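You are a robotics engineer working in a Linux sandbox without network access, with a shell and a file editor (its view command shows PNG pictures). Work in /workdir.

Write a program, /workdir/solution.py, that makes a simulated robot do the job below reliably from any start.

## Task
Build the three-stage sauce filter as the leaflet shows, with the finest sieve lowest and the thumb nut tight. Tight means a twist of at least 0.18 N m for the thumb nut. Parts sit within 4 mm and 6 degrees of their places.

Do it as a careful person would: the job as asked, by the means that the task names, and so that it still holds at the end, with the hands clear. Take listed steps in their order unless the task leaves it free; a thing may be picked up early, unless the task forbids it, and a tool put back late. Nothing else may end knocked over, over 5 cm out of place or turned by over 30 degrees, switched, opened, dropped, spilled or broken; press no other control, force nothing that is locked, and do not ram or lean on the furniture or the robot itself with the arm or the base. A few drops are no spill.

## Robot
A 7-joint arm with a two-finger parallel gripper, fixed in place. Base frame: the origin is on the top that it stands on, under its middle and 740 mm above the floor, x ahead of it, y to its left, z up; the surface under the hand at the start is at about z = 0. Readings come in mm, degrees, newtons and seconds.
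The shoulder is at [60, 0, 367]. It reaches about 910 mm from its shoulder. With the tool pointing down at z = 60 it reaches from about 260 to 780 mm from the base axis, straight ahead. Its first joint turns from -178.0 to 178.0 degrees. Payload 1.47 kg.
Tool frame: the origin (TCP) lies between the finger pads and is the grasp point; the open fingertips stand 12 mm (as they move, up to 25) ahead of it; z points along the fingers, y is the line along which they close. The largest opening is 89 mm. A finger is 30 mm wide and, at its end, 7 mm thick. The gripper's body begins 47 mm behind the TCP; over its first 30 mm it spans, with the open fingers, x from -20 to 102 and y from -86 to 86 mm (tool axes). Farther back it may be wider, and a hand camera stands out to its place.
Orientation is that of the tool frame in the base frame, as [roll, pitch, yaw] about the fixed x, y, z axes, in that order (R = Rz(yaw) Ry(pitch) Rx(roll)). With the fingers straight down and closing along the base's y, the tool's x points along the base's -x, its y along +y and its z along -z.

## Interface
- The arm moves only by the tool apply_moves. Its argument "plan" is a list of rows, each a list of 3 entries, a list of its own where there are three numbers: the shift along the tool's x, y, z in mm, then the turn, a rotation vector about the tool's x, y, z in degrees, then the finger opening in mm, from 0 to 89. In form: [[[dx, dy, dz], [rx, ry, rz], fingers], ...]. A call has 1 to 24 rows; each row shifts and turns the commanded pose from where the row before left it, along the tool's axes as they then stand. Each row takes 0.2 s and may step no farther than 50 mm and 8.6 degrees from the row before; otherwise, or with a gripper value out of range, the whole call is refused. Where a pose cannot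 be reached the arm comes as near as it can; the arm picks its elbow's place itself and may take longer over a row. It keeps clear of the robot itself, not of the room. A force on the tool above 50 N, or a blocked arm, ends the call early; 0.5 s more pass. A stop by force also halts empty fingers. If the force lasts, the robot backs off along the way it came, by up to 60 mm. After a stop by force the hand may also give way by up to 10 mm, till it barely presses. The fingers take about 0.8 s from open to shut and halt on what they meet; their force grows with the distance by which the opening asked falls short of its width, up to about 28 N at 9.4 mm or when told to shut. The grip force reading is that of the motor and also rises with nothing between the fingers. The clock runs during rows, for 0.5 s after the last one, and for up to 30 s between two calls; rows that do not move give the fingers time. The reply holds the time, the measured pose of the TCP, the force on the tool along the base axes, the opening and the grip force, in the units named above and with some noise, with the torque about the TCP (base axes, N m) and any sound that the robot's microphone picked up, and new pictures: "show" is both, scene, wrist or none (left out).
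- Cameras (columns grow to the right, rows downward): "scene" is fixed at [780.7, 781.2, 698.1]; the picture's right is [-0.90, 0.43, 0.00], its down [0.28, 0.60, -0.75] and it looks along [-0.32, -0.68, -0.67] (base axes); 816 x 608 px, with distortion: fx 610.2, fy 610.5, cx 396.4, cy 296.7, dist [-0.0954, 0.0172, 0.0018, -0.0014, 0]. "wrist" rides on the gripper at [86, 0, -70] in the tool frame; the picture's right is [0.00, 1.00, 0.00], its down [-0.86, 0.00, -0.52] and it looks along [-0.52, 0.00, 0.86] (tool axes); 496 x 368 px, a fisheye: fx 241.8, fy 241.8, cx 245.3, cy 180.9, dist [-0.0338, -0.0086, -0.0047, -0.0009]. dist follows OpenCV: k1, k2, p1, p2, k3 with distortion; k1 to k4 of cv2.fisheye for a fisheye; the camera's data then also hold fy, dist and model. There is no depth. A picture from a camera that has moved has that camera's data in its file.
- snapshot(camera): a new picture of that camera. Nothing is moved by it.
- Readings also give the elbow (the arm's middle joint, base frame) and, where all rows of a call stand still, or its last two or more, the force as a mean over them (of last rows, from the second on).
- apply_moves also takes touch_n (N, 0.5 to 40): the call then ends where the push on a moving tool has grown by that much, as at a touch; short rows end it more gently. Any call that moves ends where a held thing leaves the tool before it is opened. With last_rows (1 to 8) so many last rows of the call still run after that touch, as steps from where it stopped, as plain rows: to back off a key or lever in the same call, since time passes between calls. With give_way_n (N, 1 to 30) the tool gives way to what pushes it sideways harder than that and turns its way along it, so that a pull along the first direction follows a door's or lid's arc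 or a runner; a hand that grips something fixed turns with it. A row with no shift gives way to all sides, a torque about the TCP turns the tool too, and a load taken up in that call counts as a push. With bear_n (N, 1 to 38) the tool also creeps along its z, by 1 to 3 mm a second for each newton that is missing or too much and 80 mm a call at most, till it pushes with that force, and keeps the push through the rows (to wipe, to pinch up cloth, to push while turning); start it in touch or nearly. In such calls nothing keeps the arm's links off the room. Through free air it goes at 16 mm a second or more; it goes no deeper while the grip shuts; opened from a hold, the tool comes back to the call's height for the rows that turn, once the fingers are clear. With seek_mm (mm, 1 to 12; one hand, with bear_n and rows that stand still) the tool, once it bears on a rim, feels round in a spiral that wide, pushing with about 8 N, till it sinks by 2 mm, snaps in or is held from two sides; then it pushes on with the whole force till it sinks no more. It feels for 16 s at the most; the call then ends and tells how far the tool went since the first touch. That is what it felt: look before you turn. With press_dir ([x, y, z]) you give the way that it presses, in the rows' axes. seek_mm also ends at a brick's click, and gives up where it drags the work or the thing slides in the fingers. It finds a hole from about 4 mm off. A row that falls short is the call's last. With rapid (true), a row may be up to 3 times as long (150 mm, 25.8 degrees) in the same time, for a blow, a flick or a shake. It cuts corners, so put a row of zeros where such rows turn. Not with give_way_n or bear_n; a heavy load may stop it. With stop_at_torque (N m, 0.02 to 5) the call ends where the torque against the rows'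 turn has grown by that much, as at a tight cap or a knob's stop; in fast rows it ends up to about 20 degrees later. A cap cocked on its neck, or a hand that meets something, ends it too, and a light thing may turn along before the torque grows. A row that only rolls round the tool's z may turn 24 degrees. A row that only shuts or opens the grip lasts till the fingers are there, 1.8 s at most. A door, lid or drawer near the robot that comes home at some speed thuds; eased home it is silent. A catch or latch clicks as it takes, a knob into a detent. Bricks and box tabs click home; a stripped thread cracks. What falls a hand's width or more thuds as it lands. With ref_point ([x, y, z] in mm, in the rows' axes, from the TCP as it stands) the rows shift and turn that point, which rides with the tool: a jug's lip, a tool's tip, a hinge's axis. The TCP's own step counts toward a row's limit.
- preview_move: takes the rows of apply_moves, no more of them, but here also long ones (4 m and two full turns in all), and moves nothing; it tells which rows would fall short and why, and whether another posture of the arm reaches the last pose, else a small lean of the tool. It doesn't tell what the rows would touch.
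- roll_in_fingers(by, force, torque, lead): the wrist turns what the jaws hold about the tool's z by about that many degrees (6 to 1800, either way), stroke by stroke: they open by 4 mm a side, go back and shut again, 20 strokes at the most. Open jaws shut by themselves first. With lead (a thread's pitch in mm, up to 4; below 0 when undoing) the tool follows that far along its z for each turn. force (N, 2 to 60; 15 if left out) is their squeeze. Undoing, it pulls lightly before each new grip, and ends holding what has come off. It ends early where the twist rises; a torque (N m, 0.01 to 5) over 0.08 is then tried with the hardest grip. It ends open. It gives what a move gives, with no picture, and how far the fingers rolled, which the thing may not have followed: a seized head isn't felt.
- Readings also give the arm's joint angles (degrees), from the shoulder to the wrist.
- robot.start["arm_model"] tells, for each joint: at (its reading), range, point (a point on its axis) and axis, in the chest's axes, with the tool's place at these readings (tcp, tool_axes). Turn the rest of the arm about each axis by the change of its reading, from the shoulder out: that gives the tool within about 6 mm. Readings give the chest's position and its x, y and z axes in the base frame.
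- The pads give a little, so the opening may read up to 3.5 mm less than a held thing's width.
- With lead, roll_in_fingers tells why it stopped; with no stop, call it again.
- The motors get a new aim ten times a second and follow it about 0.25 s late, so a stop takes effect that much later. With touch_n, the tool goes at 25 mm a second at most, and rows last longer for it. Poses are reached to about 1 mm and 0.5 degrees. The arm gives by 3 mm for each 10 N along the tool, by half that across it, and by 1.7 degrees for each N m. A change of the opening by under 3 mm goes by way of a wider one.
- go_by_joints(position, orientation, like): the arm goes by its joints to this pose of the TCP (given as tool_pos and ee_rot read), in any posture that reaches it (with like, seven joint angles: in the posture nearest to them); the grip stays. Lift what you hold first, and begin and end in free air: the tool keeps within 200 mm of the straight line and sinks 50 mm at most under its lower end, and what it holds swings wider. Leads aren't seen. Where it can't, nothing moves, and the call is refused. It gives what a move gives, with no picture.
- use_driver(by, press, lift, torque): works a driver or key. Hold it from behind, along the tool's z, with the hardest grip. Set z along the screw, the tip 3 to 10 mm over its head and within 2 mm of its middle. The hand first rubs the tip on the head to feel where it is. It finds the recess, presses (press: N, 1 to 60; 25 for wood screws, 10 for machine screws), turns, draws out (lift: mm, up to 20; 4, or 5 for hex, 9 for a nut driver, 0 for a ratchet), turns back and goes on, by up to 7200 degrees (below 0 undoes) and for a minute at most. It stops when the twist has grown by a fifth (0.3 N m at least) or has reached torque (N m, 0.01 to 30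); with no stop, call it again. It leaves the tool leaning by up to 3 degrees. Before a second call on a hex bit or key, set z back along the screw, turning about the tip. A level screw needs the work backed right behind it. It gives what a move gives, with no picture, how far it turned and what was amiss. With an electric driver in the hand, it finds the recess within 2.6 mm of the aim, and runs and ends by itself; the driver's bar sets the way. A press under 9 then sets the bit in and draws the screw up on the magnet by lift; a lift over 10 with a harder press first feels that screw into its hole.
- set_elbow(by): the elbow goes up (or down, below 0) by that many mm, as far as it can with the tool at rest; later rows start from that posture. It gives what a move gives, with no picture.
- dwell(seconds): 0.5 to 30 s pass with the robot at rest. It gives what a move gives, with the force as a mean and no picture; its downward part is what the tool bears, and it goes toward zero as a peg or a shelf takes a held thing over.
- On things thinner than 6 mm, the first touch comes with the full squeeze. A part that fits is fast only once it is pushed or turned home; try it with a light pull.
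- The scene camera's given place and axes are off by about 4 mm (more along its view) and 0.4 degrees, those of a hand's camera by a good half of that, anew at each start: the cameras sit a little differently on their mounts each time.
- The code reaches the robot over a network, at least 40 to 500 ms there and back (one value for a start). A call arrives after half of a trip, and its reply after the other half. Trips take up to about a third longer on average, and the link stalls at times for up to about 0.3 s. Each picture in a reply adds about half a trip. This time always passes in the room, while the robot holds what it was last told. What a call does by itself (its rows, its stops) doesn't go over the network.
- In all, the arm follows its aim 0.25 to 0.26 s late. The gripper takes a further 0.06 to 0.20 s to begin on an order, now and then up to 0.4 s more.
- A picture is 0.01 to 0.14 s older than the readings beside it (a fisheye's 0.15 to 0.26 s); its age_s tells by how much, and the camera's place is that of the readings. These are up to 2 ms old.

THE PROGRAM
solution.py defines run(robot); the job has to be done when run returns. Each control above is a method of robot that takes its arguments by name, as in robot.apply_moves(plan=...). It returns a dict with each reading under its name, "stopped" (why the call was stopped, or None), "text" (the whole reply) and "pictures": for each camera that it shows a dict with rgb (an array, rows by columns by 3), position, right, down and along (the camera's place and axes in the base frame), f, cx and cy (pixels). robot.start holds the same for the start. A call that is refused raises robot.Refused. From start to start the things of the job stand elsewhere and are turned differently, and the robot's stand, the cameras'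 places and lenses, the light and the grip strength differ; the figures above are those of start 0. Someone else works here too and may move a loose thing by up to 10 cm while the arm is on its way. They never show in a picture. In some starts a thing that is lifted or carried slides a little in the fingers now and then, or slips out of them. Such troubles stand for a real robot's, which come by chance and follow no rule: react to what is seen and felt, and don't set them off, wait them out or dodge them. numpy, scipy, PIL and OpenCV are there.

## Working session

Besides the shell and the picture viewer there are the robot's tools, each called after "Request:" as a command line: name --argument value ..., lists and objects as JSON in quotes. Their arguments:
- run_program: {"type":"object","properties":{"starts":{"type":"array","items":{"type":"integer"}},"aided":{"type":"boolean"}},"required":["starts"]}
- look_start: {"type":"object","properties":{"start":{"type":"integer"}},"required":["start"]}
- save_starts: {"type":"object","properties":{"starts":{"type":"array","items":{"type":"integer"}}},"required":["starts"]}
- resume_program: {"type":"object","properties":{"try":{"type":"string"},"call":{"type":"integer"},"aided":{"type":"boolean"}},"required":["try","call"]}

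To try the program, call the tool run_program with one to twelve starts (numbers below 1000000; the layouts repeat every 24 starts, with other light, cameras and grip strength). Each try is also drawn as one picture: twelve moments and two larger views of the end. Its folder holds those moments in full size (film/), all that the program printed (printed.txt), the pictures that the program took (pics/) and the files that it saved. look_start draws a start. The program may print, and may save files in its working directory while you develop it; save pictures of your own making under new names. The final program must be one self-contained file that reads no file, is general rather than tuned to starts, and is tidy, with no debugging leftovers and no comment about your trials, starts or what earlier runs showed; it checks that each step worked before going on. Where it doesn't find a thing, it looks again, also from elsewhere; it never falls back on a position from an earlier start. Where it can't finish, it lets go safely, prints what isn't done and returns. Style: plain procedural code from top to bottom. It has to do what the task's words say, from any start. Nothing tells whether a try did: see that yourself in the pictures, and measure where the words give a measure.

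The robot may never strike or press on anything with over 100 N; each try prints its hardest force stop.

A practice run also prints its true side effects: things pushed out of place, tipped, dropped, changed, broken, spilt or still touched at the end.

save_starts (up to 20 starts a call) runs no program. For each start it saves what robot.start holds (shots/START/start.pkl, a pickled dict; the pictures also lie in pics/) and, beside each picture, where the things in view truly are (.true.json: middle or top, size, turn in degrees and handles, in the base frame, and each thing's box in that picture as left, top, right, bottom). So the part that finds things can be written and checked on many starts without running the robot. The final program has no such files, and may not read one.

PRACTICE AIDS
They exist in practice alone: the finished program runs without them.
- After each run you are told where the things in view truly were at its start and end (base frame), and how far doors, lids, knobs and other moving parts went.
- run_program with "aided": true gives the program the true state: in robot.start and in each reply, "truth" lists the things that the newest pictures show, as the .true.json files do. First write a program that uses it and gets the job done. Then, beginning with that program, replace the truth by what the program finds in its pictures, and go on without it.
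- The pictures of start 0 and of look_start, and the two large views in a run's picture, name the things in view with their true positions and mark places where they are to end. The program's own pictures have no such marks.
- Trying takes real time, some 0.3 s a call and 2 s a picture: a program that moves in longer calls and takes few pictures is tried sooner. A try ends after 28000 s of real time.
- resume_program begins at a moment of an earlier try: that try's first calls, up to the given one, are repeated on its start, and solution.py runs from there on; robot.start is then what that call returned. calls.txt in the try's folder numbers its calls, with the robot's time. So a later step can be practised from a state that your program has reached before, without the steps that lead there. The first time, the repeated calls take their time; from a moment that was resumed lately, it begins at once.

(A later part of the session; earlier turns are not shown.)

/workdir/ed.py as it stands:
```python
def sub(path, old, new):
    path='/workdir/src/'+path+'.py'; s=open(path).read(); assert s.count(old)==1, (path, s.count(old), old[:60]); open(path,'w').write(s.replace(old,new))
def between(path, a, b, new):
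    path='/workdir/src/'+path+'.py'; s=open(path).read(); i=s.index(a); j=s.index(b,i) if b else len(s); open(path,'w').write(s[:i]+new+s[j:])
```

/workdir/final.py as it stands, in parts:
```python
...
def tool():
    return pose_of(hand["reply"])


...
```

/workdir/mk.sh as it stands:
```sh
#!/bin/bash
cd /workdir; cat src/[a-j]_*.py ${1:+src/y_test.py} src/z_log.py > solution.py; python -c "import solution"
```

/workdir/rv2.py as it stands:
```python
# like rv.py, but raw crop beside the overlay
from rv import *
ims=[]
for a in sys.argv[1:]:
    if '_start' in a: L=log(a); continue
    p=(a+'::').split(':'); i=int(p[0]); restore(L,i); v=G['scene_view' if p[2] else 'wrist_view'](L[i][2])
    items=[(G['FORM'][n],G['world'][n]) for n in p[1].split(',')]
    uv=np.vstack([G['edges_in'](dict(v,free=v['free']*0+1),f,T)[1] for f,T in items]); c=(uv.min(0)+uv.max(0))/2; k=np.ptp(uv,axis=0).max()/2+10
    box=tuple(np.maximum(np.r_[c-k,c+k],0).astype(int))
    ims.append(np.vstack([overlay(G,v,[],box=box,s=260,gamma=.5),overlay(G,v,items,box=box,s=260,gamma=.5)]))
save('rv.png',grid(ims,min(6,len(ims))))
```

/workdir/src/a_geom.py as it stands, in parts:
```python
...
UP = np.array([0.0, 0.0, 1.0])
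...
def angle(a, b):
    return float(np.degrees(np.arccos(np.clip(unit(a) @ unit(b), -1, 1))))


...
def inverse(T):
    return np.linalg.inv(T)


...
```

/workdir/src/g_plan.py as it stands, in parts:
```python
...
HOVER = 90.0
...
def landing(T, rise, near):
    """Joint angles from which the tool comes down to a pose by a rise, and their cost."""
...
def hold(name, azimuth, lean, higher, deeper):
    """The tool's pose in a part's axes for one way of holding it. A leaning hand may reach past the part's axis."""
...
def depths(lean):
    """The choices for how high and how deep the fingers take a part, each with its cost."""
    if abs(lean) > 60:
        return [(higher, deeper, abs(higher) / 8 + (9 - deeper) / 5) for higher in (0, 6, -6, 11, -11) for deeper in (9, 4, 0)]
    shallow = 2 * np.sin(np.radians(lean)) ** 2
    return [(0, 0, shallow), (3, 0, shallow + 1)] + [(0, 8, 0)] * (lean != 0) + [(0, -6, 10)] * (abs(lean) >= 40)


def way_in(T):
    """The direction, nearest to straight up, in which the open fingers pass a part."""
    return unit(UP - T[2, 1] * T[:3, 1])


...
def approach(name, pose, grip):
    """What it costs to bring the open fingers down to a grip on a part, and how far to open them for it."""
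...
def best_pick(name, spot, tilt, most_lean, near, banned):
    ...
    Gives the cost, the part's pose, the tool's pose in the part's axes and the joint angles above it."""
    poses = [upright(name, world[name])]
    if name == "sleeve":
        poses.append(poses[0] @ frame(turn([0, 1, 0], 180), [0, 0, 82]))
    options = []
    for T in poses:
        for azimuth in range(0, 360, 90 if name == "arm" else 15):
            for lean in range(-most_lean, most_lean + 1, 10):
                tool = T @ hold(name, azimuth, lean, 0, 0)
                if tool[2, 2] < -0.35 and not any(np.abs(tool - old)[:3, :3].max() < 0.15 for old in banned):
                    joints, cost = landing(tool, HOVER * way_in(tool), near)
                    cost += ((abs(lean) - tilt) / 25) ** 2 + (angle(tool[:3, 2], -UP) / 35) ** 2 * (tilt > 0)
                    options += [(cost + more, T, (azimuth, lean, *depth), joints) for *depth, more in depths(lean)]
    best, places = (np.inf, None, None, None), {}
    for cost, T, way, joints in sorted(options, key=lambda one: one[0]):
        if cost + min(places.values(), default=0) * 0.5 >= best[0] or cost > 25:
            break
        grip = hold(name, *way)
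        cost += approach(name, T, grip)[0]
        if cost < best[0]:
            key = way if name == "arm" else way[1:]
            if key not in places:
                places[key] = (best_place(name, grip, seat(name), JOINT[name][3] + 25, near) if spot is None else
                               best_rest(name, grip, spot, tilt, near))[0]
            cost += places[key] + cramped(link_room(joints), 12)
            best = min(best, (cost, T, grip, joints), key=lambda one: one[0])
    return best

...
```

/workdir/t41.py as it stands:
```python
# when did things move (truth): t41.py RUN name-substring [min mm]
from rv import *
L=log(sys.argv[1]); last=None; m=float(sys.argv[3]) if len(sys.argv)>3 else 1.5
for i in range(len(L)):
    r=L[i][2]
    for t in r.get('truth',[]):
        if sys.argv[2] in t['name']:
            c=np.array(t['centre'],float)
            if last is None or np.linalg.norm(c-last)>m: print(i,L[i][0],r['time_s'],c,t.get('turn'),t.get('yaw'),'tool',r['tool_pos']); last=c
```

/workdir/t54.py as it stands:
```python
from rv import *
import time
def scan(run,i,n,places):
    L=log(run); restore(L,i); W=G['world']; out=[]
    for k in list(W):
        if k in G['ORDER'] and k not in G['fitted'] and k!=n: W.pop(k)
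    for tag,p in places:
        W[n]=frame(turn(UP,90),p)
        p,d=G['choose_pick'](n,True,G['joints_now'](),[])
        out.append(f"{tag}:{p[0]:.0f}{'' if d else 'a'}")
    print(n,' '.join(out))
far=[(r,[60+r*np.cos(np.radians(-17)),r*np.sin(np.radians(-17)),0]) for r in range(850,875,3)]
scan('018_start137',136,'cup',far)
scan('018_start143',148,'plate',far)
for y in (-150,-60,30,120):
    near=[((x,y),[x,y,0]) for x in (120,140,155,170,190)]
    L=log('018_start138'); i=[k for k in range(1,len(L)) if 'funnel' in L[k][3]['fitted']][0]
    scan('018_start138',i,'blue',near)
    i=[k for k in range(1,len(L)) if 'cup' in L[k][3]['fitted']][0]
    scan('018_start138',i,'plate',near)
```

```bash
cd /workdir && python - <<'E'
from ed import *
sub('g_plan','[(0, -6, 10)] * (abs(lean) >= 40)','[(0, -7, 8)] * (abs(lean) >= 40)')
sub('g_plan','''                tool = T @ hold(name, azimuth, lean, 0, 0)
''','''                tool = T @ hold(name, azimuth, lean, 0, -7)
''')
sub('g_plan','''                    joints, cost = landing(tool, HOVER * way_in(tool), near)
                    cost += ((abs(lean) - tilt) / 25) ** 2 + (angle(tool[:3, 2], -UP) / 35) ** 2 * (tilt > 0)
                    options += [(cost + more, T, (azimuth, lean, *depth), joints) for *depth, more in depths(lean)]
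''','''                    cost = landing(tool, HOVER * way_in(tool), near)[1]
                    cost += ((abs(lean) - tilt) / 25) ** 2 + (angle(tool[:3, 2], -UP) / 35) ** 2 * (tilt > 0)
                    options += [(cost + more, T, (azimuth, lean, *depth)) for *depth, more in depths(lean)]
''')
sub('g_plan','''    for cost, T, way, joints in sorted(options''','''    for cost, T, way in sorted(options''')
sub('g_plan','''        cost += approach(name, T, grip)[0]
''','''        joints = landing(T @ grip, HOVER * way_in(T @ grip), near)[0]
        cost += np.inf if joints is None else approach(name, T, grip)[0]
''')
E
python t54.py; sed -n '/^def best_pick/,/^def choose/p' src/g_plan.py; cat t14.py | head -40
```

```text
cup 850:6 853:7 856:8 859:8 862:16 865:20 868:inf 871:inf 874:inf
plate 850:16a 853:18a 856:18a 859:19a 862:31a 865:32a 868:inf 871:inf 874:inf
blue (120, -150):4 (140, -150):5 (155, -150):8 (170, -150):16 (190, -150):14
plate (120, -150):16a (140, -150):11 (155, -150):10 (170, -150):10 (190, -150):9
blue (120, -60):inf (140, -60):inf (155, -60):inf (170, -60):23 (190, -60):19
plate (120, -60):inf (140, -60):inf (155, -60):inf (170, -60):19 (190, -60):14
blue (120, 30):inf (140, 30):inf (155, 30):27a (170, 30):25 (190, 30):13
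plate (120, 30):inf (140, 30):inf (155, 30):31a (170, 30):16a (190, 30):16
blue (120, 120):inf (140, 120):inf (155, 120):17 (170, 120):4 (190, 120):3
plate (120, 120):inf (140, 120):inf (155, 120):31a (170, 120):11 (190, 120):8
def best_pick(name, spot, tilt, most_lean, near, banned):
    """The best way to take a part so that it can be put on a spot with a tilt or, with no spot, be fitted.
    Gives the cost, the part's pose, the tool's pose in the part's axes and the joint angles above it."""
    poses = [upright(name, world[name])]
    if name == "sleeve":
        poses.append(poses[0] @ frame(turn([0, 1, 0], 180), [0, 0, 82]))
    options = []
    for T in poses:
        for azimuth in range(0, 360, 90 if name == "arm" else 15):
            for lean in range(-most_lean, most_lean + 1, 10):
                tool = T @ hold(name, azimuth, lean, 0, -7)
                if tool[2, 2] < -0.35 and not any(np.abs(tool - old)[:3, :3].max() < 0.15 for old in banned):
                    cost = landing(tool, HOVER * way_in(tool), near)[1]
                    cost += ((abs(lean) - tilt) / 25) ** 2 + (angle(tool[:3, 2], -UP) / 35) ** 2 * (tilt > 0)
                    options += [(cost + more, T, (azimuth, lean, *depth)) for *depth, more in depths(lean)]
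    best, places = (np.inf, None, None, None), {}
    for cost, T, way in sorted(options, key=lambda one: one[0]):
        if cost + min(places.values(), default=0) * 0.5 >= best[0] or cost > 25:
            break
        grip = hold(name, *way)
        joints = landing(T @ grip, HOVER * way_in(T @ grip), near)[0]
        cost += np.inf if joints is None else approach(name, T, grip)[0]
        if cost < best[0]:
            key = way if name == "arm" else way[1:]
            if key not in places:
                places[key] = (best_place(name, grip, seat(name), JOINT[name][3] + 25, near) if spot is None else
                               best_rest(name, grip, spot, tilt, near))[0]
            cost += places[key] + cramped(link_room(joints), 12)
            best = min(best, (cost, T, grip, joints), key=lambda one: one[0])
    return best


def choose_pick(name, to_fit, near, banned):
# offline: survey from logged pictures, compare with truth, then plan everything
from rv import *
import time,builtins
globals().update({k:v for k,v in G.items() if k not in('__builtins__',)})
NM={'stand':'sieve stand','blue':'fine blue sieve','yellow':'medium yellow sieve','red':'coarse red sieve','arm':'ring arm','sleeve':'long sleeve','lid':'feed cup lid','plate':'splash plate','nut':'thumb nut','funnel':'steel funnel','cup':'feed cup','jar':'catch jar'}
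class Fake:
    Refused=KeyError
    def __init__(s,L):
        s.start=L[0][2]; P=[e[2] for e in L[1:] if 'wrist' in e[2].get('pictures',{})]; s.last=s.start
        s.both=[r for r in P if 'scene' in r['pictures']][:3]; s.one=[r for r in P[:3] if 'scene' not in r['pictures']] or [s.both[1]]
        s.one+=s.one[-1:]*3
    def go_by_joints(s,**k): return s.last
    def apply_moves(s,show=None,**k):
        if show: s.last=(s.both if show=='both' else s.one).pop(0)
        return s.last
Q={}
def note(tag,n,q,T): Q[n]=q
def replay(run):
    L=log(run); R=Fake(L)
    for k in ('world','cameras','fitted','table','fallen'): G[k].clear()
    hand.update(opening=89.,part=None); G['say']=note; Q.clear()
    learn_arm(R.start); take_note(R.start,pose_of(R.start)); survey(R); return L
def plan_all():
    out=[]; q=np.array([0,0,0,110,0,60,0.]); t0=time.time()
    aw=awkward_parts(q); out.append(f'{time.time()-t0:.0f}s')
    for n in aw:
        p,_=choose_pick(n,False,q,[]); out.append(f'CLEAR {n} {p[0]:.0f}')
        if np.isfinite(p[0]): world[n]=resting(n,np.eye(3),centre(n),free_spot(n))
    for n in ORDER:
        if n not in world: world[n]=seat(n); continue
        p,d=choose_pick(n,True,q,[])
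        if p[0]>6: out.append(f'{n} {p[0]:.0f}'+('' if d else ' aside'))
        world[n]=seat(n)
    return ', '.join(out)
G['hunt']=lambda *a:False
if __name__=='__main__':
  for run in sys.argv[1:]:
    t0=time.time(); L=replay(run); s=int(run.split('start')[1]); tr=truth(s%24); out=[]
    for n,m in NM.items():
        if n not in world: out.append(f'{n} MISSING {Q.get(n,0):.2f}'); continue
```

```bash
cd /workdir && ./mk.sh
```

```text
(no output)
```

Request:
run_program --starts '[136,137,139,144,145,146,147,148,149,150,151,152]' --aided true

```text
start 136: the program ran to its end; ended at 666 s after 190 calls; force stops 0; side effects: none; picture: runs/019_start136/film.png
truly, at the start (base frame, mm): sieve stand middle [404.0, 70.0, 65.0], turned -136.0 degrees; catch jar middle [602.0, 368.0, 42.0], turned -134.0 degrees; long sleeve middle [481.0, 89.0, 24.0], turned 134.0 degrees; ring arm middle [724.0, 257.0, 20.0], turned 165.0 degrees; steel funnel middle [476.0, 239.0, 38.0], turned -134.0 degrees; fine blue sieve middle [316.0, -203.0, 13.0], turned -137.0 degrees; medium yellow sieve middle [267.0, 27.0, 23.0], turned -135.0 degrees; coarse red sieve middle [191.0, -41.0, 23.0], turned -107.0 degrees; feed cup middle [201.0, -201.0, 32.0], turned 133.0 degrees; splash plate middle [260.0, -144.0, 26.0], turned 155.0 degrees; feed cup lid middle [347.0, -66.0, 24.0], turned -59.0 degrees; thumb nut middle [566.0, 90.0, 12.0], turned 147.0 degrees; funnel board middle [575.0, 262.0, 23.0], turned -134.0 degrees; sieve board middle [240.0, -78.0, 5.0], turned -135.0 degrees
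truly, at the end (base frame, mm): sieve stand middle [404.0, 69.0, 65.0], turned -137.0 degrees; catch jar middle [384.0, 92.0, 45.0], turned -179.0 degrees; long sleeve middle [440.0, 31.0, 54.0], turned -71.0 degrees; ring arm middle [405.0, 69.0, 108.0], turned -138.0 degrees; steel funnel middle [384.0, 91.0, 95.0], turned -124.0 degrees; fine blue sieve middle [383.0, 91.0, 126.0], turned -49.0 degrees; medium yellow sieve middle [383.0, 91.0, 144.0], turned -93.0 degrees; coarse red sieve middle [384.0, 92.0, 162.0], turned -82.0 degrees; feed cup middle [385.0, 92.0, 189.0], turned -94.0 degrees; feed cup lid middle [385.0, 91.0, 217.0], turned -33.0 degrees; thumb nut middle [440.0, 31.0, 132.0], turned 9.0 degrees; filter leaflet middle [597.0, -97.0, 133.0], turned -134.0 degrees; sieve board middle [240.0, -78.0, 5.0], turned -135.0 degrees; funnel board middle [575.0, 262.0, 23.0], turned -134.0 degrees
cpu 199.6 fitted 11 The filter is built and the thumb nut is tight.

start 137: the program ran to its end; ended at 650 s after 195 calls; force stops 0; side effects: none; picture: runs/019_start137/film.png
truly, at the start (base frame, mm): sieve stand middle [476.0, -130.0, 65.0], turned -42.0 degrees; catch jar middle [198.0, 42.0, 42.0], turned -45.0 degrees; long sleeve middle [373.0, 32.0, 51.0], turned 90.0 degrees; ring arm middle [325.0, 134.0, 23.0], turned -165.0 degrees; steel funnel middle [325.0, -85.0, 38.0], turned -45.0 degrees; fine blue sieve middle [670.0, -430.0, 23.0], turned -45.0 degrees; medium yellow sieve middle [530.0, -255.0, 23.0], turned -29.0 degrees; coarse red sieve middle [570.0, -396.0, 21.0], turned -6.0 degrees; feed cup middle [788.0, -308.0, 27.0], turned 69.0 degrees; splash plate middle [680.0, -286.0, 26.0],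 turned -60.0 degrees; feed cup lid middle [633.0, -164.0, 20.0], turned -126.0 degrees; thumb nut middle [439.0, -8.0, 22.0], turned 84.0 degrees; sieve board middle [643.0, -325.0, 5.0], turned -45.0 degrees
truly, at the end (base frame, mm): sieve stand middle [478.0, -129.0, 65.0], turned -39.0 degrees; catch jar middle [460.0, -152.0, 45.0], turned -98.0 degrees; long sleeve middle [511.0, -88.0, 54.0], turned 95.0 degrees; ring arm middle [478.0, -128.0, 108.0], turned -40.0 degrees; steel funnel middle [459.0, -151.0, 95.0], turned -49.0 degrees; fine blue sieve middle [458.0, -151.0, 126.0], turned -37.0 degrees; medium yellow sieve middle [457.0, -151.0, 144.0], turned 7.0 degrees; coarse red sieve middle [458.0, -151.0, 162.0], turned -45.0 degrees; feed cup middle [459.0, -151.0, 189.0], turned -171.0 degrees; feed cup lid middle [459.0, -151.0, 217.0], turned -152.0 degrees; thumb nut middle [511.0, -88.0, 132.0], turned 75.0 degrees; filter leaflet middle [640.0, 77.0, 133.0], turned -43.0 degrees; funnel board middle [304.0, 14.0, 23.0], turned -45.0 degrees; sieve board middle [643.0, -325.0, 5.0], turned -45.0 degrees
cpu 223.2 fitted 11 The filter is built and the thumb nut is tight.

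start 139: the program ran to its end; ended at 971 s after 228 calls; force stops 0; side effects: none; picture: runs/019_start139/film.png
truly, at the start (base frame, mm): sieve stand middle [463.0, 92.0, 65.0], turned -136.0 degrees; catch jar middle [643.0, 403.0, 42.0], turned -135.0 degrees; long sleeve middle [635.0, 197.0, 51.0], turned -134.0 degrees; ring arm middle [677.0, 298.0, 23.0], turned 135.0 degrees; steel funnel middle [732.0, 221.0, 26.0], turned -23.0 degrees; fine blue sieve middle [173.0, -81.0, 23.0], turned -140.0 degrees; medium yellow sieve middle [278.0, 57.0, 23.0], turned -80.0 degrees; coarse red sieve middle [285.0, -67.0, 23.0], turned 177.0 degrees; feed cup middle [234.0, -154.0, 32.0], turned -140.0 degrees; splash plate middle [282.0, -225.0, 16.0], turned 97.0 degrees; feed cup lid middle [376.0, -34.0, 24.0], turned -140.0 degrees; thumb nut middle [561.0, 134.0, 15.0], turned 56.0 degrees; funnel board middle [615.0, 297.0, 23.0], turned -135.0 degrees; filter leaflet middle [628.0, -95.0, 133.0], turned -131.0 degrees; sieve board middle [279.0, -63.0, 5.0], turned -140.0 degrees
truly, at the end (base frame, mm): sieve stand middle [463.0, 92.0, 65.0], turned -136.0 degrees; catch jar middle [441.0, 114.0, 45.0], turned -107.0 degrees; long sleeve middle [498.0, 53.0, 54.0], turned -134.0 degrees; ring arm middle [463.0, 91.0, 107.0], turned -136.0 degrees; steel funnel middle [732.0, 221.0, 26.0], turned -23.0 degrees; fine blue sieve middle [173.0, -81.0, 23.0], turned -140.0 degrees; medium yellow sieve middle [278.0, 57.0, 23.0], turned -80.0 degrees; coarse red sieve middle [285.0, -67.0, 23.0], turned 177.0 degrees; feed cup middle [234.0, -154.0, 32.0], turned -140.0 degrees; splash plate middle [282.0, -225.0, 16.0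], turned 97.0 degrees; feed cup lid middle [376.0, -34.0, 24.0], turned -140.0 degrees; thumb nut middle [475.0, 194.0, 12.0], turned -133.0 degrees; filter leaflet middle [628.0, -95.0, 133.0], turned -131.0 degrees; sieve board middle [279.0, -63.0, 5.0], turned -140.0 degrees; funnel board middle [615.0, 297.0, 23.0], turned -135.0 degrees
cpu 609.9 fitted 3 The nut slipped out of the fingers.|Not done: the nut could not be taken. Still to fit: nut, funnel, blue, yellow, red, cup, plate, lid.

start 144: the program ran to its end; ended at 636 s after 185 calls; force stops 0; side effects: none; picture: runs/019_start144/film.png
truly, at the start (base frame, mm): sieve stand middle [501.0, 168.0, 65.0], turned -134.0 degrees; catch jar middle [685.0, 431.0, 42.0], turned -136.0 degrees; long sleeve middle [484.0, 361.0, 41.0], turned -40.0 degrees; ring arm middle [717.0, 325.0, 23.0], turned 134.0 degrees; steel funnel middle [556.0, 306.0, 38.0], turned -136.0 degrees; fine blue sieve middle [272.0, 2.0, 23.0], turned -44.0 degrees; medium yellow sieve middle [375.0, 67.0, 23.0], turned 87.0 degrees; coarse red sieve middle [255.0, 144.0, 13.0], turned -54.0 degrees; feed cup middle [336.0, -162.0, 22.0], turned -62.0 degrees; splash plate middle [262.0, -108.0, 26.0], turned -107.0 degrees; feed cup lid middle [474.0, 12.0, 20.0], turned 65.0 degrees; thumb nut middle [588.0, 230.0, 22.0], turned -20.0 degrees; sieve board middle [311.0, -7.0, 5.0], turned -135.0 degrees; filter leaflet middle [708.0, -20.0, 133.0], turned -133.0 degrees; funnel board middle [655.0, 326.0, 23.0], turned -136.0 degrees
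truly, at the end (base frame, mm): sieve stand middle [501.0, 167.0, 65.0], turned -135.0 degrees; catch jar middle [479.0, 190.0, 45.0], turned -121.0 degrees; long sleeve middle [538.0, 130.0, 54.0], turned -72.0 degrees; ring arm middle [502.0, 167.0, 108.0], turned -136.0 degrees; steel funnel middle [481.0, 189.0, 95.0], turned -166.0 degrees; fine blue sieve middle [482.0, 189.0, 126.0], turned -28.0 degrees; medium yellow sieve middle [481.0, 189.0, 144.0], turned 87.0 degrees; coarse red sieve middle [482.0, 189.0, 162.0], turned -85.0 degrees; feed cup middle [481.0, 189.0, 189.0], turned -16.0 degrees; feed cup lid middle [482.0, 188.0, 217.0], turned 114.0 degrees; thumb nut middle [538.0, 130.0, 132.0], turned 18.0 degrees; filter leaflet middle [708.0, -20.0, 133.0], turned -133.0 degrees; funnel board middle [655.0, 326.0, 23.0], turned -136.0 degrees; sieve board middle [311.0, -7.0, 5.0], turned -135.0 degrees
cpu 208.6 fitted 11 The filter is built and the thumb nut is tight.

start 145: the program ran to its end; ended at 820 s after 223 calls; force stops 0; side effects: none; picture: runs/019_start145/film.png
truly, at the start (base frame, mm): sieve stand middle [513.0, 182.0, 65.0], turned -136.0 degrees; catch jar middle [803.0, 289.0, 32.0], turned 82.0 degrees; long sleeve middle [650.0, 410.0, 51.0], turned -135.0 degrees; ring arm middle [747.0, 369.0, 23.0], turned 135.0 degrees; steel funnel middle [595.0, 280.0, 36.0], turned 178.0 degrees; fine blue sieve middle [298.0, 69.0, 23.0], turned -44.0 degrees; medium yellow sieve middle [378.0, 134.0, 23.0], turned -136.0 degrees; coarse red sieve middle [357.0, -141.0, 13.0], turned 14.0 degrees; feed cup middle [296.0, -81.0, 32.0], turned 37.0 degrees; splash plate middle [397.0, -42.0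, 26.0], turned 23.0 degrees; feed cup lid middle [472.0, 29.0, 24.0], turned 89.0 degrees; thumb nut middle [696.0, 256.0, 22.0], turned -89.0 degrees; sieve board middle [349.0, 30.0, 5.0], turned -136.0 degrees; filter leaflet middle [718.0, -17.0, 133.0], turned -131.0 degrees
truly, at the end (base frame, mm): sieve stand middle [513.0, 181.0, 65.0], turned -137.0 degrees; catch jar middle [492.0, 205.0, 45.0], turned 94.0 degrees; long sleeve middle [549.0, 143.0, 54.0], turned -152.0 degrees; ring arm middle [514.0, 181.0, 108.0], turned -138.0 degrees; steel funnel middle [494.0, 204.0, 95.0], turned 174.0 degrees; fine blue sieve middle [494.0, 205.0, 126.0], turned -33.0 degrees; medium yellow sieve middle [494.0, 206.0, 144.0], turned -126.0 degrees; coarse red sieve middle [495.0, 205.0, 162.0], turned 84.0 degrees; feed cup middle [495.0, 205.0, 189.0], turned 82.0 degrees; feed cup lid middle [496.0, 206.0, 217.0], turned 129.0 degrees; thumb nut middle [549.0, 143.0, 132.0], turned -98.0 degrees; filter leaflet middle [718.0, -17.0, 133.0], turned -131.0 degrees; sieve board middle [349.0, 30.0, 5.0], turned -136.0 degrees; funnel board middle [686.0, 368.0, 23.0], turned -135.0 degrees
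cpu 253.0 fitted 11 The cup slipped out of the fingers.|The filter is built and the thumb nut is tight.

start 146: the program ran to its end; ended at 615 s after 187 calls; force stops 0; side effects: none; picture: runs/019_start146/film.png
truly, at the start (base frame, mm): sieve stand middle [489.0, 156.0, 65.0], turned -126.0 degrees; catch jar middle [679.0, 439.0, 42.0], turned -135.0 degrees; long sleeve middle [615.0, 375.0, 51.0], turned -135.0 degrees; ring arm middle [777.0, 314.0, 22.0], turned -139.0 degrees; steel funnel middle [551.0, 311.0, 38.0], turned -135.0 degrees; fine blue sieve middle [247.0, -84.0, 23.0], turned -110.0 degrees; medium yellow sieve middle [257.0, 134.0, 13.0], turned 146.0 degrees; coarse red sieve middle [279.0, 38.0, 23.0], turned -135.0 degrees; feed cup middle [340.0, -150.0, 23.0], turned 18.0 degrees; splash plate middle [374.0, 94.0, 26.0], turned -148.0 degrees; feed cup lid middle [453.0, 14.0, 24.0], turned -35.0 degrees; thumb nut middle [659.0, 224.0, 22.0], turned -80.0 degrees; filter leaflet middle [674.0, -39.0, 133.0], turned -139.0 degrees; sieve board middle [318.0, 0.0, 5.0], turned -135.0 degrees
truly, at the end (base frame, mm): sieve stand middle [489.0, 154.0, 65.0], turned -127.0 degrees; catch jar middle [464.0, 173.0, 45.0], turned -127.0 degrees; long sleeve middle [531.0, 122.0, 54.0], turned -174.0 degrees; ring arm middle [490.0, 153.0, 108.0], turned -128.0 degrees; steel funnel middle [468.0, 172.0, 95.0], turned -173.0 degrees; fine blue sieve middle [469.0, 172.0, 126.0], turned -72.0 degrees; medium yellow sieve middle [468.0, 172.0, 144.0], turned 168.0 degrees; coarse red sieve middle [467.0, 172.0, 162.0], turned -142.0 degrees; feed cup middle [466.0, 172.0, 189.0], turned 83.0 degrees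; feed cup lid middle [467.0, 173.0, 217.0], turned 33.0 degrees; thumb nut middle [531.0, 122.0, 132.0], turned -114.0 degrees; filter leaflet middle [674.0, -39.0, 133.0], turned -139.0 degrees; sieve board middle [318.0, 0.0, 5.0], turned -135.0 degrees; funnel board middle [650.0, 333.0, 23.0], turned -135.0 degrees
cpu 185.5 fitted 11 The filter is built and the thumb nut is tight.

start 147: the program ran to its end; ended at 651 s after 195 calls; force stops 0; side effects: none; picture: runs/019_start147/film.png
truly, at the start (base frame, mm): sieve stand middle [450.0, 133.0, 65.0], turned -132.0 degrees; catch jar middle [637.0, 400.0, 42.0], turned -137.0 degrees; long sleeve middle [624.0, 208.0, 51.0], turned 153.0 degrees; ring arm middle [719.0, 242.0, 21.0], turned 37.0 degrees; steel funnel middle [506.0, 278.0, 38.0], turned -137.0 degrees; fine blue sieve middle [219.0, -18.0, 23.0], turned 60.0 degrees; medium yellow sieve middle [327.0, 37.0, 23.0], turned -45.0 degrees; coarse red sieve middle [211.0, 108.0, 13.0], turned 105.0 degrees; feed cup middle [306.0, -201.0, 22.0], turned 52.0 degrees; splash plate middle [304.0, -71.0, 26.0], turned -135.0 degrees; feed cup lid middle [411.0, -33.0, 24.0], turned 29.0 degrees; thumb nut middle [536.0, 192.0, 22.0], turned -19.0 degrees; funnel board middle [605.0, 295.0, 23.0], turned -137.0 degrees
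truly, at the end (base frame, mm): sieve stand middle [450.0, 133.0, 65.0], turned -132.0 degrees; catch jar middle [427.0, 153.0, 45.0], turned -134.0 degrees; long sleeve middle [489.0, 98.0, 54.0], turned 141.0 degrees; ring arm middle [451.0, 133.0, 108.0], turned -132.0 degrees; steel funnel middle [429.0, 153.0, 95.0], turned -180.0 degrees; fine blue sieve middle [430.0, 153.0, 126.0], turned 104.0 degrees; medium yellow sieve middle [429.0, 153.0, 144.0], turned -28.0 degrees; coarse red sieve middle [429.0, 154.0, 162.0], turned 92.0 degrees; feed cup middle [428.0, 154.0, 189.0], turned 129.0 degrees; feed cup lid middle [428.0, 155.0, 217.0], turned 77.0 degrees; thumb nut middle [489.0, 98.0, 132.0], turned 27.0 degrees; filter leaflet middle [629.0, -78.0, 133.0], turned -127.0 degrees; funnel board middle [605.0, 295.0, 23.0], turned -137.0 degrees; sieve board middle [276.0, -42.0, 5.0], turned -135.0 degrees
cpu 204.6 fitted 11 The filter is built and the thumb nut is tight.

start 148: the program ran to its end; ended at 653 s after 192 calls; force stops 0; side effects: none; picture: runs/019_start148/film.png
truly, at the start (base frame, mm): sieve stand middle [266.0, -349.0, 65.0], turned -90.0 degrees; catch jar middle [187.0, -2.0, 42.0], turned -88.0 degrees; long sleeve middle [158.0, -293.0, 13.0], turned 178.0 degrees; ring arm middle [375.0, -48.0, 19.0], turned 117.0 degrees; steel funnel middle [194.0, -182.0, 38.0], turned -88.0 degrees; fine blue sieve middle [170.0, -678.0, 23.0], turned -90.0 degrees; medium yellow sieve middle [170.0, -492.0, 23.0], turned -90.0 degrees; coarse red sieve middle [148.0, -581.0, 23.0], turned -70.0 degrees; feed cup middle [303.0, -614.0, 32.0], turned 150.0 degrees; splash plate middle [360.0, -707.0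, 16.0], turned -42.0 degrees; feed cup lid middle [300.0, -487.0, 24.0], turned 52.0 degrees; thumb nut middle [324.0, -183.0, 22.0], turned 41.0 degrees; filter leaflet middle [501.0, -352.0, 133.0], turned -87.0 degrees; sieve board middle [225.0, -585.0, 5.0], turned -90.0 degrees; funnel board middle [246.0, -94.0, 23.0], turned -88.0 degrees
truly, at the end (base frame, mm): sieve stand middle [265.0, -348.0, 65.0], turned -89.0 degrees; catch jar middle [235.0, -349.0, 45.0], turned -173.0 degrees; long sleeve middle [318.0, -348.0, 54.0], turned 46.0 degrees; ring arm middle [266.0, -347.0, 108.0], turned -89.0 degrees; steel funnel middle [236.0, -347.0, 95.0], turned -73.0 degrees; fine blue sieve middle [236.0, -348.0, 126.0], turned -151.0 degrees; medium yellow sieve middle [236.0, -347.0, 144.0], turned -29.0 degrees; coarse red sieve middle [236.0, -348.0, 162.0], turned -41.0 degrees; feed cup middle [236.0, -349.0, 189.0], turned 149.0 degrees; feed cup lid middle [236.0, -349.0, 217.0], turned 36.0 degrees; thumb nut middle [318.0, -347.0, 132.0], turned 101.0 degrees; filter leaflet middle [501.0, -352.0, 133.0], turned -87.0 degrees; sieve board middle [225.0, -585.0, 5.0], turned -90.0 degrees; funnel board middle [246.0, -94.0, 23.0], turned -88.0 degrees
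cpu 216.8 fitted 11 The filter is built and the thumb nut is tight.

start 149: the program ran to its end; ended at 880 s after 228 calls; force stops 0; side effects: none; picture: runs/019_start149/film.png
truly, at the start (base frame, mm): sieve stand middle [507.0, -133.0, 65.0], turned -35.0 degrees; catch jar middle [198.0, 42.0, 42.0], turned -45.0 degrees; long sleeve middle [471.0, 15.0, 41.0], turned -144.0 degrees; ring arm middle [303.0, 76.0, 23.0], turned -135.0 degrees; steel funnel middle [404.0, -50.0, 36.0], turned -45.0 degrees; fine blue sieve middle [670.0, -430.0, 23.0], turned -45.0 degrees; medium yellow sieve middle [496.0, -383.0, 13.0], turned -162.0 degrees; coarse red sieve middle [604.0, -364.0, 23.0], turned -45.0 degrees; feed cup middle [810.0, -298.0, 22.0], turned -123.0 degrees; splash plate middle [672.0, -297.0, 26.0], turned -45.0 degrees; feed cup lid middle [608.0, -243.0, 24.0], turned 88.0 degrees; thumb nut middle [665.0, -180.0, 12.0], turned 108.0 degrees; sieve board middle [643.0, -325.0, 5.0], turned -45.0 degrees; funnel board middle [304.0, 14.0, 23.0], turned -45.0 degrees
truly, at the end (base frame, mm): sieve stand middle [507.0, -132.0, 65.0], turned -35.0 degrees; catch jar middle [490.0, -156.0, 45.0], turned -94.0 degrees; long sleeve middle [537.0, -90.0, 54.0], turned -170.0 degrees; ring arm middle [508.0, -132.0, 108.0], turned -35.0 degrees; steel funnel middle [489.0, -157.0, 95.0], turned -62.0 degrees; fine blue sieve middle [489.0, -158.0, 126.0], turned -20.0 degrees; medium yellow sieve middle [489.0, -158.0, 144.0], turned -136.0 degrees; coarse red sieve middle [489.0, -158.0, 162.0], turned -20.0 degrees; feed cup middle [490.0, -158.0, 189.0], turned 7.0 degrees; splash plate middle [685.0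, -312.0, 23.0], turned 101.0 degrees; feed cup lid middle [608.0, -243.0, 24.0], turned 88.0 degrees; thumb nut middle [537.0, -89.0, 132.0], turned 90.0 degrees; sieve board middle [643.0, -325.0, 5.0], turned -45.0 degrees; filter leaflet middle [643.0, 87.0, 133.0], turned -49.0 degrees
cpu 381.6 fitted 9 The plate slipped out of the fingers.|Not done: the plate could not be taken. Still to fit: plate, lid.

start 150: the program ran to its end; ended at 670 s after 198 calls; force stops 0; side effects: none; picture: runs/019_start150/film.png
truly, at the start (base frame, mm): sieve stand middle [536.0, 202.0, 65.0], turned -140.0 degrees; catch jar middle [714.0, 474.0, 42.0], turned -135.0 degrees; long sleeve middle [704.0, 222.0, 41.0], turned 116.0 degrees; ring arm middle [747.0, 369.0, 23.0], turned 135.0 degrees; steel funnel middle [587.0, 347.0, 38.0], turned -135.0 degrees; fine blue sieve middle [240.0, -31.0, 23.0], turned -123.0 degrees; medium yellow sieve middle [307.0, 94.0, 23.0], turned 130.0 degrees; coarse red sieve middle [389.0, -141.0, 13.0], turned -9.0 degrees; feed cup middle [319.0, -83.0, 32.0], turned -123.0 degrees; splash plate middle [422.0, -19.0, 26.0], turned 29.0 degrees; feed cup lid middle [421.0, 72.0, 24.0], turned -123.0 degrees; thumb nut middle [506.0, 59.0, 15.0], turned 4.0 degrees
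truly, at the end (base frame, mm): sieve stand middle [537.0, 200.0, 65.0], turned -141.0 degrees; catch jar middle [516.0, 224.0, 45.0], turned -156.0 degrees; long sleeve middle [570.0, 160.0, 54.0], turned 117.0 degrees; ring arm middle [537.0, 199.0, 108.0], turned -142.0 degrees; steel funnel middle [519.0, 224.0, 95.0], turned -140.0 degrees; fine blue sieve middle [518.0, 224.0, 126.0], turned -129.0 degrees; medium yellow sieve middle [518.0, 224.0, 144.0], turned 125.0 degrees; coarse red sieve middle [518.0, 224.0, 162.0], turned 60.0 degrees; feed cup middle [518.0, 224.0, 189.0], turned -83.0 degrees; feed cup lid middle [518.0, 224.0, 217.0], turned -129.0 degrees; thumb nut middle [569.0, 159.0, 132.0], turned -61.0 degrees; filter leaflet middle [682.0, -16.0, 133.0], turned -140.0 degrees; funnel board middle [686.0, 368.0, 23.0], turned -135.0 degrees; sieve board middle [337.0, 16.0, 5.0], turned -123.0 degrees
cpu 198.4 fitted 11 The filter is built and the thumb nut is tight.

start 151: the program ran to its end; ended at 677 s after 183 calls; force stops 0; side effects: none; picture: runs/019_start151/film.png
truly, at the start (base frame, mm): sieve stand middle [457.0, 145.0, 65.0], turned 48.0 degrees; catch jar middle [643.0, 403.0, 42.0], turned -135.0 degrees; long sleeve middle [652.0, 170.0, 41.0], turned 100.0 degrees; ring arm middle [742.0, 262.0, 20.0], turned 125.0 degrees; steel funnel middle [516.0, 276.0, 38.0], turned -135.0 degrees; fine blue sieve middle [355.0, -162.0, 13.0], turned 175.0 degrees; medium yellow sieve middle [236.0, 103.0, 13.0], turned -120.0 degrees; coarse red sieve middle [216.0, -6.0, 23.0], turned 1.0 degrees; feed cup middle [204.0, -186.0, 28.0], turned 16.0 degrees; splash plate middle [288.0, -105.0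, 26.0], turned -90.0 degrees; feed cup lid middle [406.0, -55.0, 22.0], turned 151.0 degrees; thumb nut middle [578.0, 200.0, 22.0], turned -135.0 degrees; filter leaflet middle [670.0, -53.0, 133.0], turned -132.0 degrees; sieve board middle [276.0, -42.0, 5.0], turned -135.0 degrees; funnel board middle [615.0, 297.0, 23.0], turned -135.0 degrees
truly, at the end (base frame, mm): sieve stand middle [455.0, 145.0, 65.0], turned 50.0 degrees; catch jar middle [478.0, 126.0, 45.0], turned -85.0 degrees; long sleeve middle [415.0, 179.0, 54.0], turned 108.0 degrees; ring arm middle [454.0, 145.0, 108.0], turned 49.0 degrees; steel funnel middle [477.0, 123.0, 95.0], turned -131.0 degrees; fine blue sieve middle [477.0, 123.0, 126.0], turned -153.0 degrees; medium yellow sieve middle [478.0, 123.0, 144.0], turned -87.0 degrees; coarse red sieve middle [478.0, 124.0, 162.0], turned 6.0 degrees; feed cup middle [478.0, 125.0, 189.0], turned 49.0 degrees; feed cup lid middle [478.0, 125.0, 217.0], turned 138.0 degrees; thumb nut middle [415.0, 179.0, 132.0], turned -128.0 degrees; filter leaflet middle [670.0, -53.0, 133.0], turned -132.0 degrees; funnel board middle [615.0, 297.0, 23.0], turned -135.0 degrees; sieve board middle [276.0, -42.0, 5.0], turned -135.0 degrees
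cpu 204.0 fitted 11 The filter is built and the thumb nut is tight.

start 152: the program ran to its end; ended at 824 s after 249 calls; force stops 0; side effects: none; picture: runs/019_start152/film.png
truly, at the start (base frame, mm): sieve stand middle [484.0, 238.0, 65.0], turned -132.0 degrees; catch jar middle [679.0, 509.0, 42.0], turned -135.0 degrees; long sleeve middle [580.0, 321.0, 51.0], turned 70.0 degrees; ring arm middle [798.0, 345.0, 18.0], turned 73.0 degrees; steel funnel middle [551.0, 382.0, 38.0], turned -135.0 degrees; fine blue sieve middle [371.0, -74.0, 13.0], turned -59.0 degrees; medium yellow sieve middle [338.0, 168.0, 23.0], turned -135.0 degrees; coarse red sieve middle [265.0, 86.0, 23.0], turned 36.0 degrees; feed cup middle [274.0, -30.0, 32.0], turned -135.0 degrees; splash plate middle [360.0, 53.0, 26.0], turned 90.0 degrees; feed cup lid middle [427.0, 113.0, 24.0], turned 77.0 degrees; thumb nut middle [649.0, 223.0, 17.0], turned 55.0 degrees; funnel board middle [650.0, 403.0, 23.0], turned -135.0 degrees; sieve board middle [311.0, 64.0, 5.0], turned -135.0 degrees
truly, at the end (base frame, mm): sieve stand middle [485.0, 235.0, 65.0], turned -134.0 degrees; catch jar middle [461.0, 257.0, 45.0], turned -134.0 degrees; long sleeve middle [523.0, 199.0, 54.0], turned 69.0 degrees; ring arm middle [485.0, 235.0, 108.0], turned -134.0 degrees; steel funnel middle [463.0, 256.0, 95.0], turned -134.0 degrees; fine blue sieve middle [463.0, 256.0, 126.0], turned -12.0 degrees; medium yellow sieve middle [463.0, 256.0, 144.0], turned -149.0 degrees; coarse red sieve middle [464.0, 256.0, 162.0], turned 37.0 degrees; feed cup middle [463.0, 256.0, 189.0], turned -119.0 degrees; feed cup lid middle [464.0, 255.0, 217.0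], turned 108.0 degrees; thumb nut middle [522.0, 199.0, 132.0], turned -144.0 degrees; filter leaflet middle [645.0, 29.0, 133.0], turned -132.0 degrees; funnel board middle [650.0, 403.0, 23.0], turned -135.0 degrees; sieve board middle [311.0, 64.0, 5.0], turned -135.0 degrees
cpu 306.0 fitted 11 REFUSED go_by_joints it found no way there; nothing moved|The filter is built and the thumb nut is tight.
```

```bash
cd /workdir; cat > c.sh <<'E'
#!/bin/bash
# compact log between call numbers: c.sh RUN from to [grep -v pattern]
awk -v a=$2 -v b=$3 '/^#/{n=substr($1,2)+0} n>=a&&n<=b' runs/$1/out.txt | grep -vE "${4:-^$}" | sed 's/ yaw .*//; s/ tilt / /; s/, /,/g; s/\.[0-9]\([],@]\)/\1/g; s/^#//; s/ t[0-9]* / /; s/  */ /g; s/stopped in row/row/' | cut -c1-80 | paste -sd'|'
E
chmod +x c.sh; ./c.sh 019_start139 9 50 find;  echo; ./c.sh 019_start139 95 175; echo; python t41.py 019_start139 'thumb nut' 5 | cut -c1-120
```

```text
11 aside nut 28.27 [570,139,11] 69@-154|13 track nut 0.29 [569,139,10] 65@-155|13 search nut 0.32 [570,139,11] 63@-155|14 close nut 0.27 [569,139,10] 63@-151|16 shut nut 33.10 [16,0,27] 100@-180|19 grip nut 0.39 [-0,-0,0] 0@-169|21 ! row 15: touch [] [-0,0,1]|21 put nut 0.00 [384,275,16] 90@-15|28 hunt nut 0.28 [398,270,-0] 0@-100|34 hunt nut 0.41 [398,257,15] 92@98|34 plan jar 0.65 [643,403,10] 0@-122|36 track jar 0.42 [644,403,10] 0@6|37 close jar 0.37 [643,403,10] 0@-45|39 shut jar 53.90 [-5,-0,42] 170@0|40 route 3.00 |43 grip jar 0.50 [-0,0,0] 0@157|43 mate stand 0.44 [498,54,-0] 0@149|44 grip jar 0.52 [0,-0,0] 0@33|44 mate stand 0.46 [498,54,-0] 0@-101|45 ! row 10: touch [] [-0,0,1]|45 pushed jar 1.11 [-0,-0,1] 0@-148|48 level jar 0.44 [-0,-0,0] 0@-148|48 free jar 0.52 [-0,-0,2] 0@-115|48 mate stand 0.44 [498,54,-0] 0@-35|48 plan sleeve 0.77 [635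,197,10] 0@-179|48 route 0.92 

97 grip nut 0.36 [0,0,-0] 0@12|97 mate arm 0.48 [498,53,95] 0@123|98 grip nut 0.23 [-0,0,-0] 0@7|98 mate arm 0.49 [498,53,95] 0@125|99 ! row 7: touch [] [-0,-1,0]|99 pushed nut 8.10 [-1,-0,8] 0@53|100 sought nut 7.40 [-3,-0,7] 0@77|102 pull nut -0.19 [-2,-0,11] 0@-65|106 grip nut 0.39 [0,-0,-0] 0@8|106 mate arm 0.55 [498,52,95] 0@137|107 grip nut 0.28 [-0,0,-0] 0@6|107 mate arm 0.56 [498,52,95] 0@146|108 ! row 7: touch [] [0,0,-0]|108 pushed nut 8.08 [0,0,8] 0@91|109 sought nut 8.08 [0,-0,8] 0@-94|111 pull nut 0.53 [2,-1,9] 0@-76|115 grip nut 0.39 [0,-0,-0] 0@2|115 mate arm 0.55 [498,53,95] 0@147|116 grip nut 0.28 [-0,0,-0] 0@6|116 mate arm 0.55 [498,53,95] 0@148|117 ! row 7: touch [] [-0,0,0]|117 pushed nut 7.78 [-0,0,7] 0@16|118 sought nut 7.49 [-0,1,7] 0@-139|120 pull nut 0.35 [1,1,10] 0@173|122 route 4.71 |125 grip nut 0.39 [0,-0,-0] 0@-2|127 ! row 8: touch [] [0,0,-0]|127 put nut 0.00 [393,272,4] 0@138|129 plan nut 0.84 [393,272,4] 0@138|131 track nut 0.41 [393,272,-0] 0@-136|131 search nut 0.82 [392,274,27] 179@163|131 aside nut 35.62 [391,276,22] 180@-150|133 track nut 0.37 [392,276,22] 180@108|133 search nut 0.46 [391,276,-0] 2@88|133 track plate 0.02 [293,-236,0] 0@6|133 search plate 0.07 [278,-234,-0] 7@-65|133 plan nut 1.62 [391,277,-0] 0@84|135 track nut 0.42 [391,271,-0] 0@-148|135 search nut 0.74 [391,273,28] 179@54|135 aside nut 35.55 [391,276,22] 180@-46|137 track nut 0.65 [392,277,32] 180@-110|137 search nut 0.67 [391,277,-0] 2@85|137 track plate 0.07 [284,-223,0] 0@56|137 search plate 0.07 [283,-222,1] 4@55|138 close nut 0.96 [391,277,28] 179@-137|140 shut nut 32.70 [3,-0,16] 60@180|141 route -3.85 |144 grip nut 0.37 [-0,0,0] 0@-93|146 ! row 13: touch [] [-0,-0,0]|146 put nut 0.00 [391,262,19] 89@75|149 route 15.00 |155 hunt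 nut 0.49 [390,271,17] 93@71|155 aside nut 14.46 [390,270,17] 94@72|157 track nut 0.45 [390,270,18] 96@72|157 search nut 0.46 [390,271,19] 95@71|157 track plate 0.03 [289,-193,10] 0@-142|157 search plate 0.05 [305,-148,3] 13@21|158 close nut 0.46 [390,270,17] 95@72|160 shut nut 33.20 [8,-0,33] 139@180|161 route 15.00 |The nut slipped out of the fingers.|164 ! row 1: the held thing left the tool [] [0,0,0]|170 hunt nut 0.80 [474,194,22] 179@-33|170 plan nut inf |175 hunt nut 0.75 [474,194,22] 179@-111|175 plan nut inf 

0 start 0.0 [561. 134.  15.] None 56.0 tool [458.1, 207.6, 294.4]
17 apply_moves 81.2 [559. 135. 105.] None 58.0 tool [564.5, 129.8, 129.9]
18 go_by_joints 84.8 [395. 272.  62.] None -103.0 tool [404.7, 269.7, 86.3]
20 apply_moves 87.4 [396. 273.  36.] None -102.0 tool [405.7, 270.2, 60.1]
21 apply_moves 91.2 [396. 273.  17.] None -102.0 tool [405.1, 270.5, 41.1]
86 apply_moves 308.4 [396. 269. 107.] None -100.0 tool [381.4, 276.2, 121.0]
87 go_by_joints 313.7 [412. 140. 242.] None 11.0 tool [414.0, 149.6, 260.0]
88 go_by_joints 316.8 [504.  48. 165.] None 82.0 tool [498.8, 53.2, 184.9]
90 apply_moves 320.3 [503.  48. 147.] None 82.0 tool [498.2, 53.4, 166.9]
91 apply_moves 323.2 [504.  49. 140.] None 82.0 tool [498.8, 54.6, 160.0]
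92 apply_moves 328.6 [491.  53. 140.] None -56.0 tool [498.6, 52.4, 159.5]
95 apply_moves 332.7 [491.  53. 164.] None -56.0 tool [498.0, 52.3, 183.8]
96 go_by_joints 336.6 [503.  49. 164.] None 82.0 tool [497.7, 54.5, 184.3]
98 apply_moves 339.9 [503.  49. 147.] None 82.0 tool [497.9, 54.5, 167.3]
99 apply_moves 342.8 [505.  49. 140.] None 83.0 tool [499.3, 53.8, 159.6]
101 apply_moves 365.6 [494.  52. 141.] None -55.0 tool [501.8, 52.2, 160.3]
104 apply_moves 369.7 [494.  53. 165.] None -55.0 tool [501.6, 52.5, 184.1]
106 apply_moves 373.0 [494.  48. 164.] None -8.0 tool [498.8, 53.4, 184.1]
107 apply_moves 375.3 [494.  48. 147.] None -8.0 tool [499.3, 53.5, 167.2]
108 apply_moves 378.2 [494.  48. 140.] None -8.0 tool [498.9, 53.7, 159.7]
110 apply_moves 401.1 [499.  63. 139.] None -146.0 tool [498.1, 55.2, 159.0]
113 apply_moves 405.2 [499.  61. 165.] None -146.0 tool [497.8, 54.0, 184.2]
114 go_by_joints 409.1 [494.  49. 165.] None -8.0 tool [499.0, 53.8, 184.8]
116 apply_moves 412.3 [494.  49. 148.] None -8.0 tool [499.2, 53.7, 167.9]
117 apply_moves 415.1 [494.  48. 140.] None -8.0 tool [499.3, 53.5, 159.5]
119 apply_moves 437.9 [498.  60. 140.] None -146.0 tool [497.4, 52.1, 159.8]
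122 apply_moves 442.0 [497.  59. 165.] None -146.0 tool [496.8, 51.7, 184.9]
123 go_by_joints 443.8 [466. 171. 170.] None -129.0 tool [467.4, 164.6, 190.0]
124 go_by_joints 445.3 [391. 278.  51.] None -111.0 tool [394.5, 271.5, 70.2]
126 apply_moves 447.6 [391. 277.  24.] None -111.0 tool [394.3, 270.9, 43.3]
127 apply_moves 450.1 [391. 277.  15.] None -111.0 tool [394.3, 271.1, 34.8]
141 apply_moves 554.5 [391. 276. 101.] None -110.0 tool [391.4, 293.8, 123.3]
142 go_by_joints 579.3 [379. 260. 166.] None -152.0 tool [375.4, 245.7, 190.4]
143 go_by_joints 581.9 [396. 279.  59.] None 162.0 tool [390.1, 256.9, 77.4]
145 apply_moves 584.3 [396. 279.  33.] None 162.0 tool [389.8, 257.3, 51.3]
146 apply_moves 587.6 [397. 279.  17.] None 162.0 tool [390.9, 257.4, 35.4]
161 apply_moves 634.8 [393. 283. 106.] None -169.0 tool [400.1, 303.7, 119.6]
162 go_by_joints 638.0 [397. 263. 174.] None -177.0 tool [405.7, 280.3, 190.4]
163 go_by_joints 640.6 [475. 194.  12.] None -133.0 tool [404.1, 283.8, 71.4]
```

```bash
cd /workdir && ./c.sh 019_start149 150 230;  echo; python t41.py 019_start149 'splash' 3 | cut -c1-120
```

```text
150 grip cup 0.55 [-0,0,-0] 0@6|150 mate red 0.13 [486,-159,150] 0@39|153 again stand 0.31 [535,-91,-0] 0@163|155 grip cup 0.55 [-0,-0,-0] 0@-19|155 mate red 0.25 [489,-158,150] 0@-157|156 grip cup 0.55 [-0,0,-0] 0@-16|156 mate red 0.18 [489,-158,150] 0@-141|157 ! row 12: touch [] [0,1,1]|157 pushed cup -0.75 [-0,0,-0] 0@-110|160 level cup 0.51 [0,0,-0] 0@-38|160 free cup 0.53 [0,0,-1] 0@-58|160 plan plate 0.61 [671,-297,10] 0@74|162 track plate 0.29 [671,-297,10] 0@21|162 search plate 0.30 [671,-296,11] 0@157|163 close plate 0.38 [671,-297,10] 0@137|165 shut plate 12.90 [0,-0,37] 179@90|The plate slipped out of the fingers.|167 ! row 1: the held thing left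 the tool [] [0,0,0]|173 hunt plate 0.38 [685,-299,31] 128@-94|173 plan plate inf |178 hunt plate 0.38 [685,-299,32] 128@-94|178 plan plate inf |182 hunt plate 0.38 [686,-299,30] 126@-97|182 plan plate inf |187 hunt plate 0.39 [686,-299,30] 127@-97|187 plan plate inf |191 hunt plate 0.39 [685,-299,31] 128@-95|191 plan plate inf |196 hunt plate 0.38 [685,-299,31] 128@-94|196 plan plate inf |200 hunt plate 0.38 [685,-299,31] 128@-93|200 plan plate inf |205 hunt plate 0.39 [685,-300,30] 125@-95|205 plan plate inf |210 hunt plate 0.42 [685,-300,31] 127@-95|210 plan plate inf |214 hunt plate 0.39 [685,-299,31] 128@-95|214 plan plate inf |219 hunt plate 0.40 [685,-300,31] 126@-94|219 plan plate inf |223 hunt plate 0.38 [685,-300,30] 125@-96|223 plan plate inf |227 hunt plate 0.40 [685,-300,31] 127@-94|Not done: the plate could not be taken. Still to fit: plate,lid.

0 start 0.0 [ 672. -297.   26.] None -45.0 tool [308.9, -356.5, 268.7]
166 apply_moves 597.9 [ 683. -314.   24.] None 96.0 tool [672.3, -297.7, 137.5]
```

```bash
cd /workdir && ./c.sh 019_start139 78 96; python rv2.py 019_start139 13:nut 14:nut 19:nut 83:nut 84:nut 89:nut
```

```text
78 level arm 0.47 [3,0,-0] 0@-18|78 free arm 0.50 [3,1,-0] 4@-72|78 mate stand 0.52 [498,54,-0] 0@-30|78 aside nut 15.00 [399,257,17] 94@99|80 track nut 0.05 [398,267,18] 97@103|80 search nut 0.31 [410,269,21] 67@160|80 track plate 0.19 [282,-225,0] 0@81|80 search plate 0.19 [282,-226,0] 3@69|80 plan nut 4.20 [410,269,23] 68@161|82 track nut 0.34 [409,269,22] 69@158|82 search nut 0.33 [409,268,20] 67@157|83 close nut 0.36 [408,270,21] 69@163|85 shut nut 33.80 [0,-0,30] 179@67|86 route 3.00 |89 grip nut 0.35 [0,0,0] 0@5|89 mate arm 0.45 [498,53,95] 0@125|90 grip nut 0.23 [0,-0,-0] 0@4|90 mate arm 0.49 [498,53,95] 0@126|91 ! row 7: touch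 [] [-0,0,0]|91 pushed nut 8.66 [0,-0,8] 0@-92|91 sought nut 8.66 [0,-0,8] 0@-92|93 pull nut 0.10 [-0,0,10] 0@113Traceback (most recent call last):
  File "/workdir/rv2.py", line 6, in <module>
    p=(a+'::').split(':'); i=int(p[0]); restore(L,i); v=G['scene_view' if p[2] else 'wrist_view'](L[i][2])
                                                        ~~~~~~~~~~~~~~~~~~~~~~~~~~~~~~~~~~~~~~~~~^^^^^^^^^
  File "<string>", line 617, in wrist_view
KeyError: 'wrist'
```

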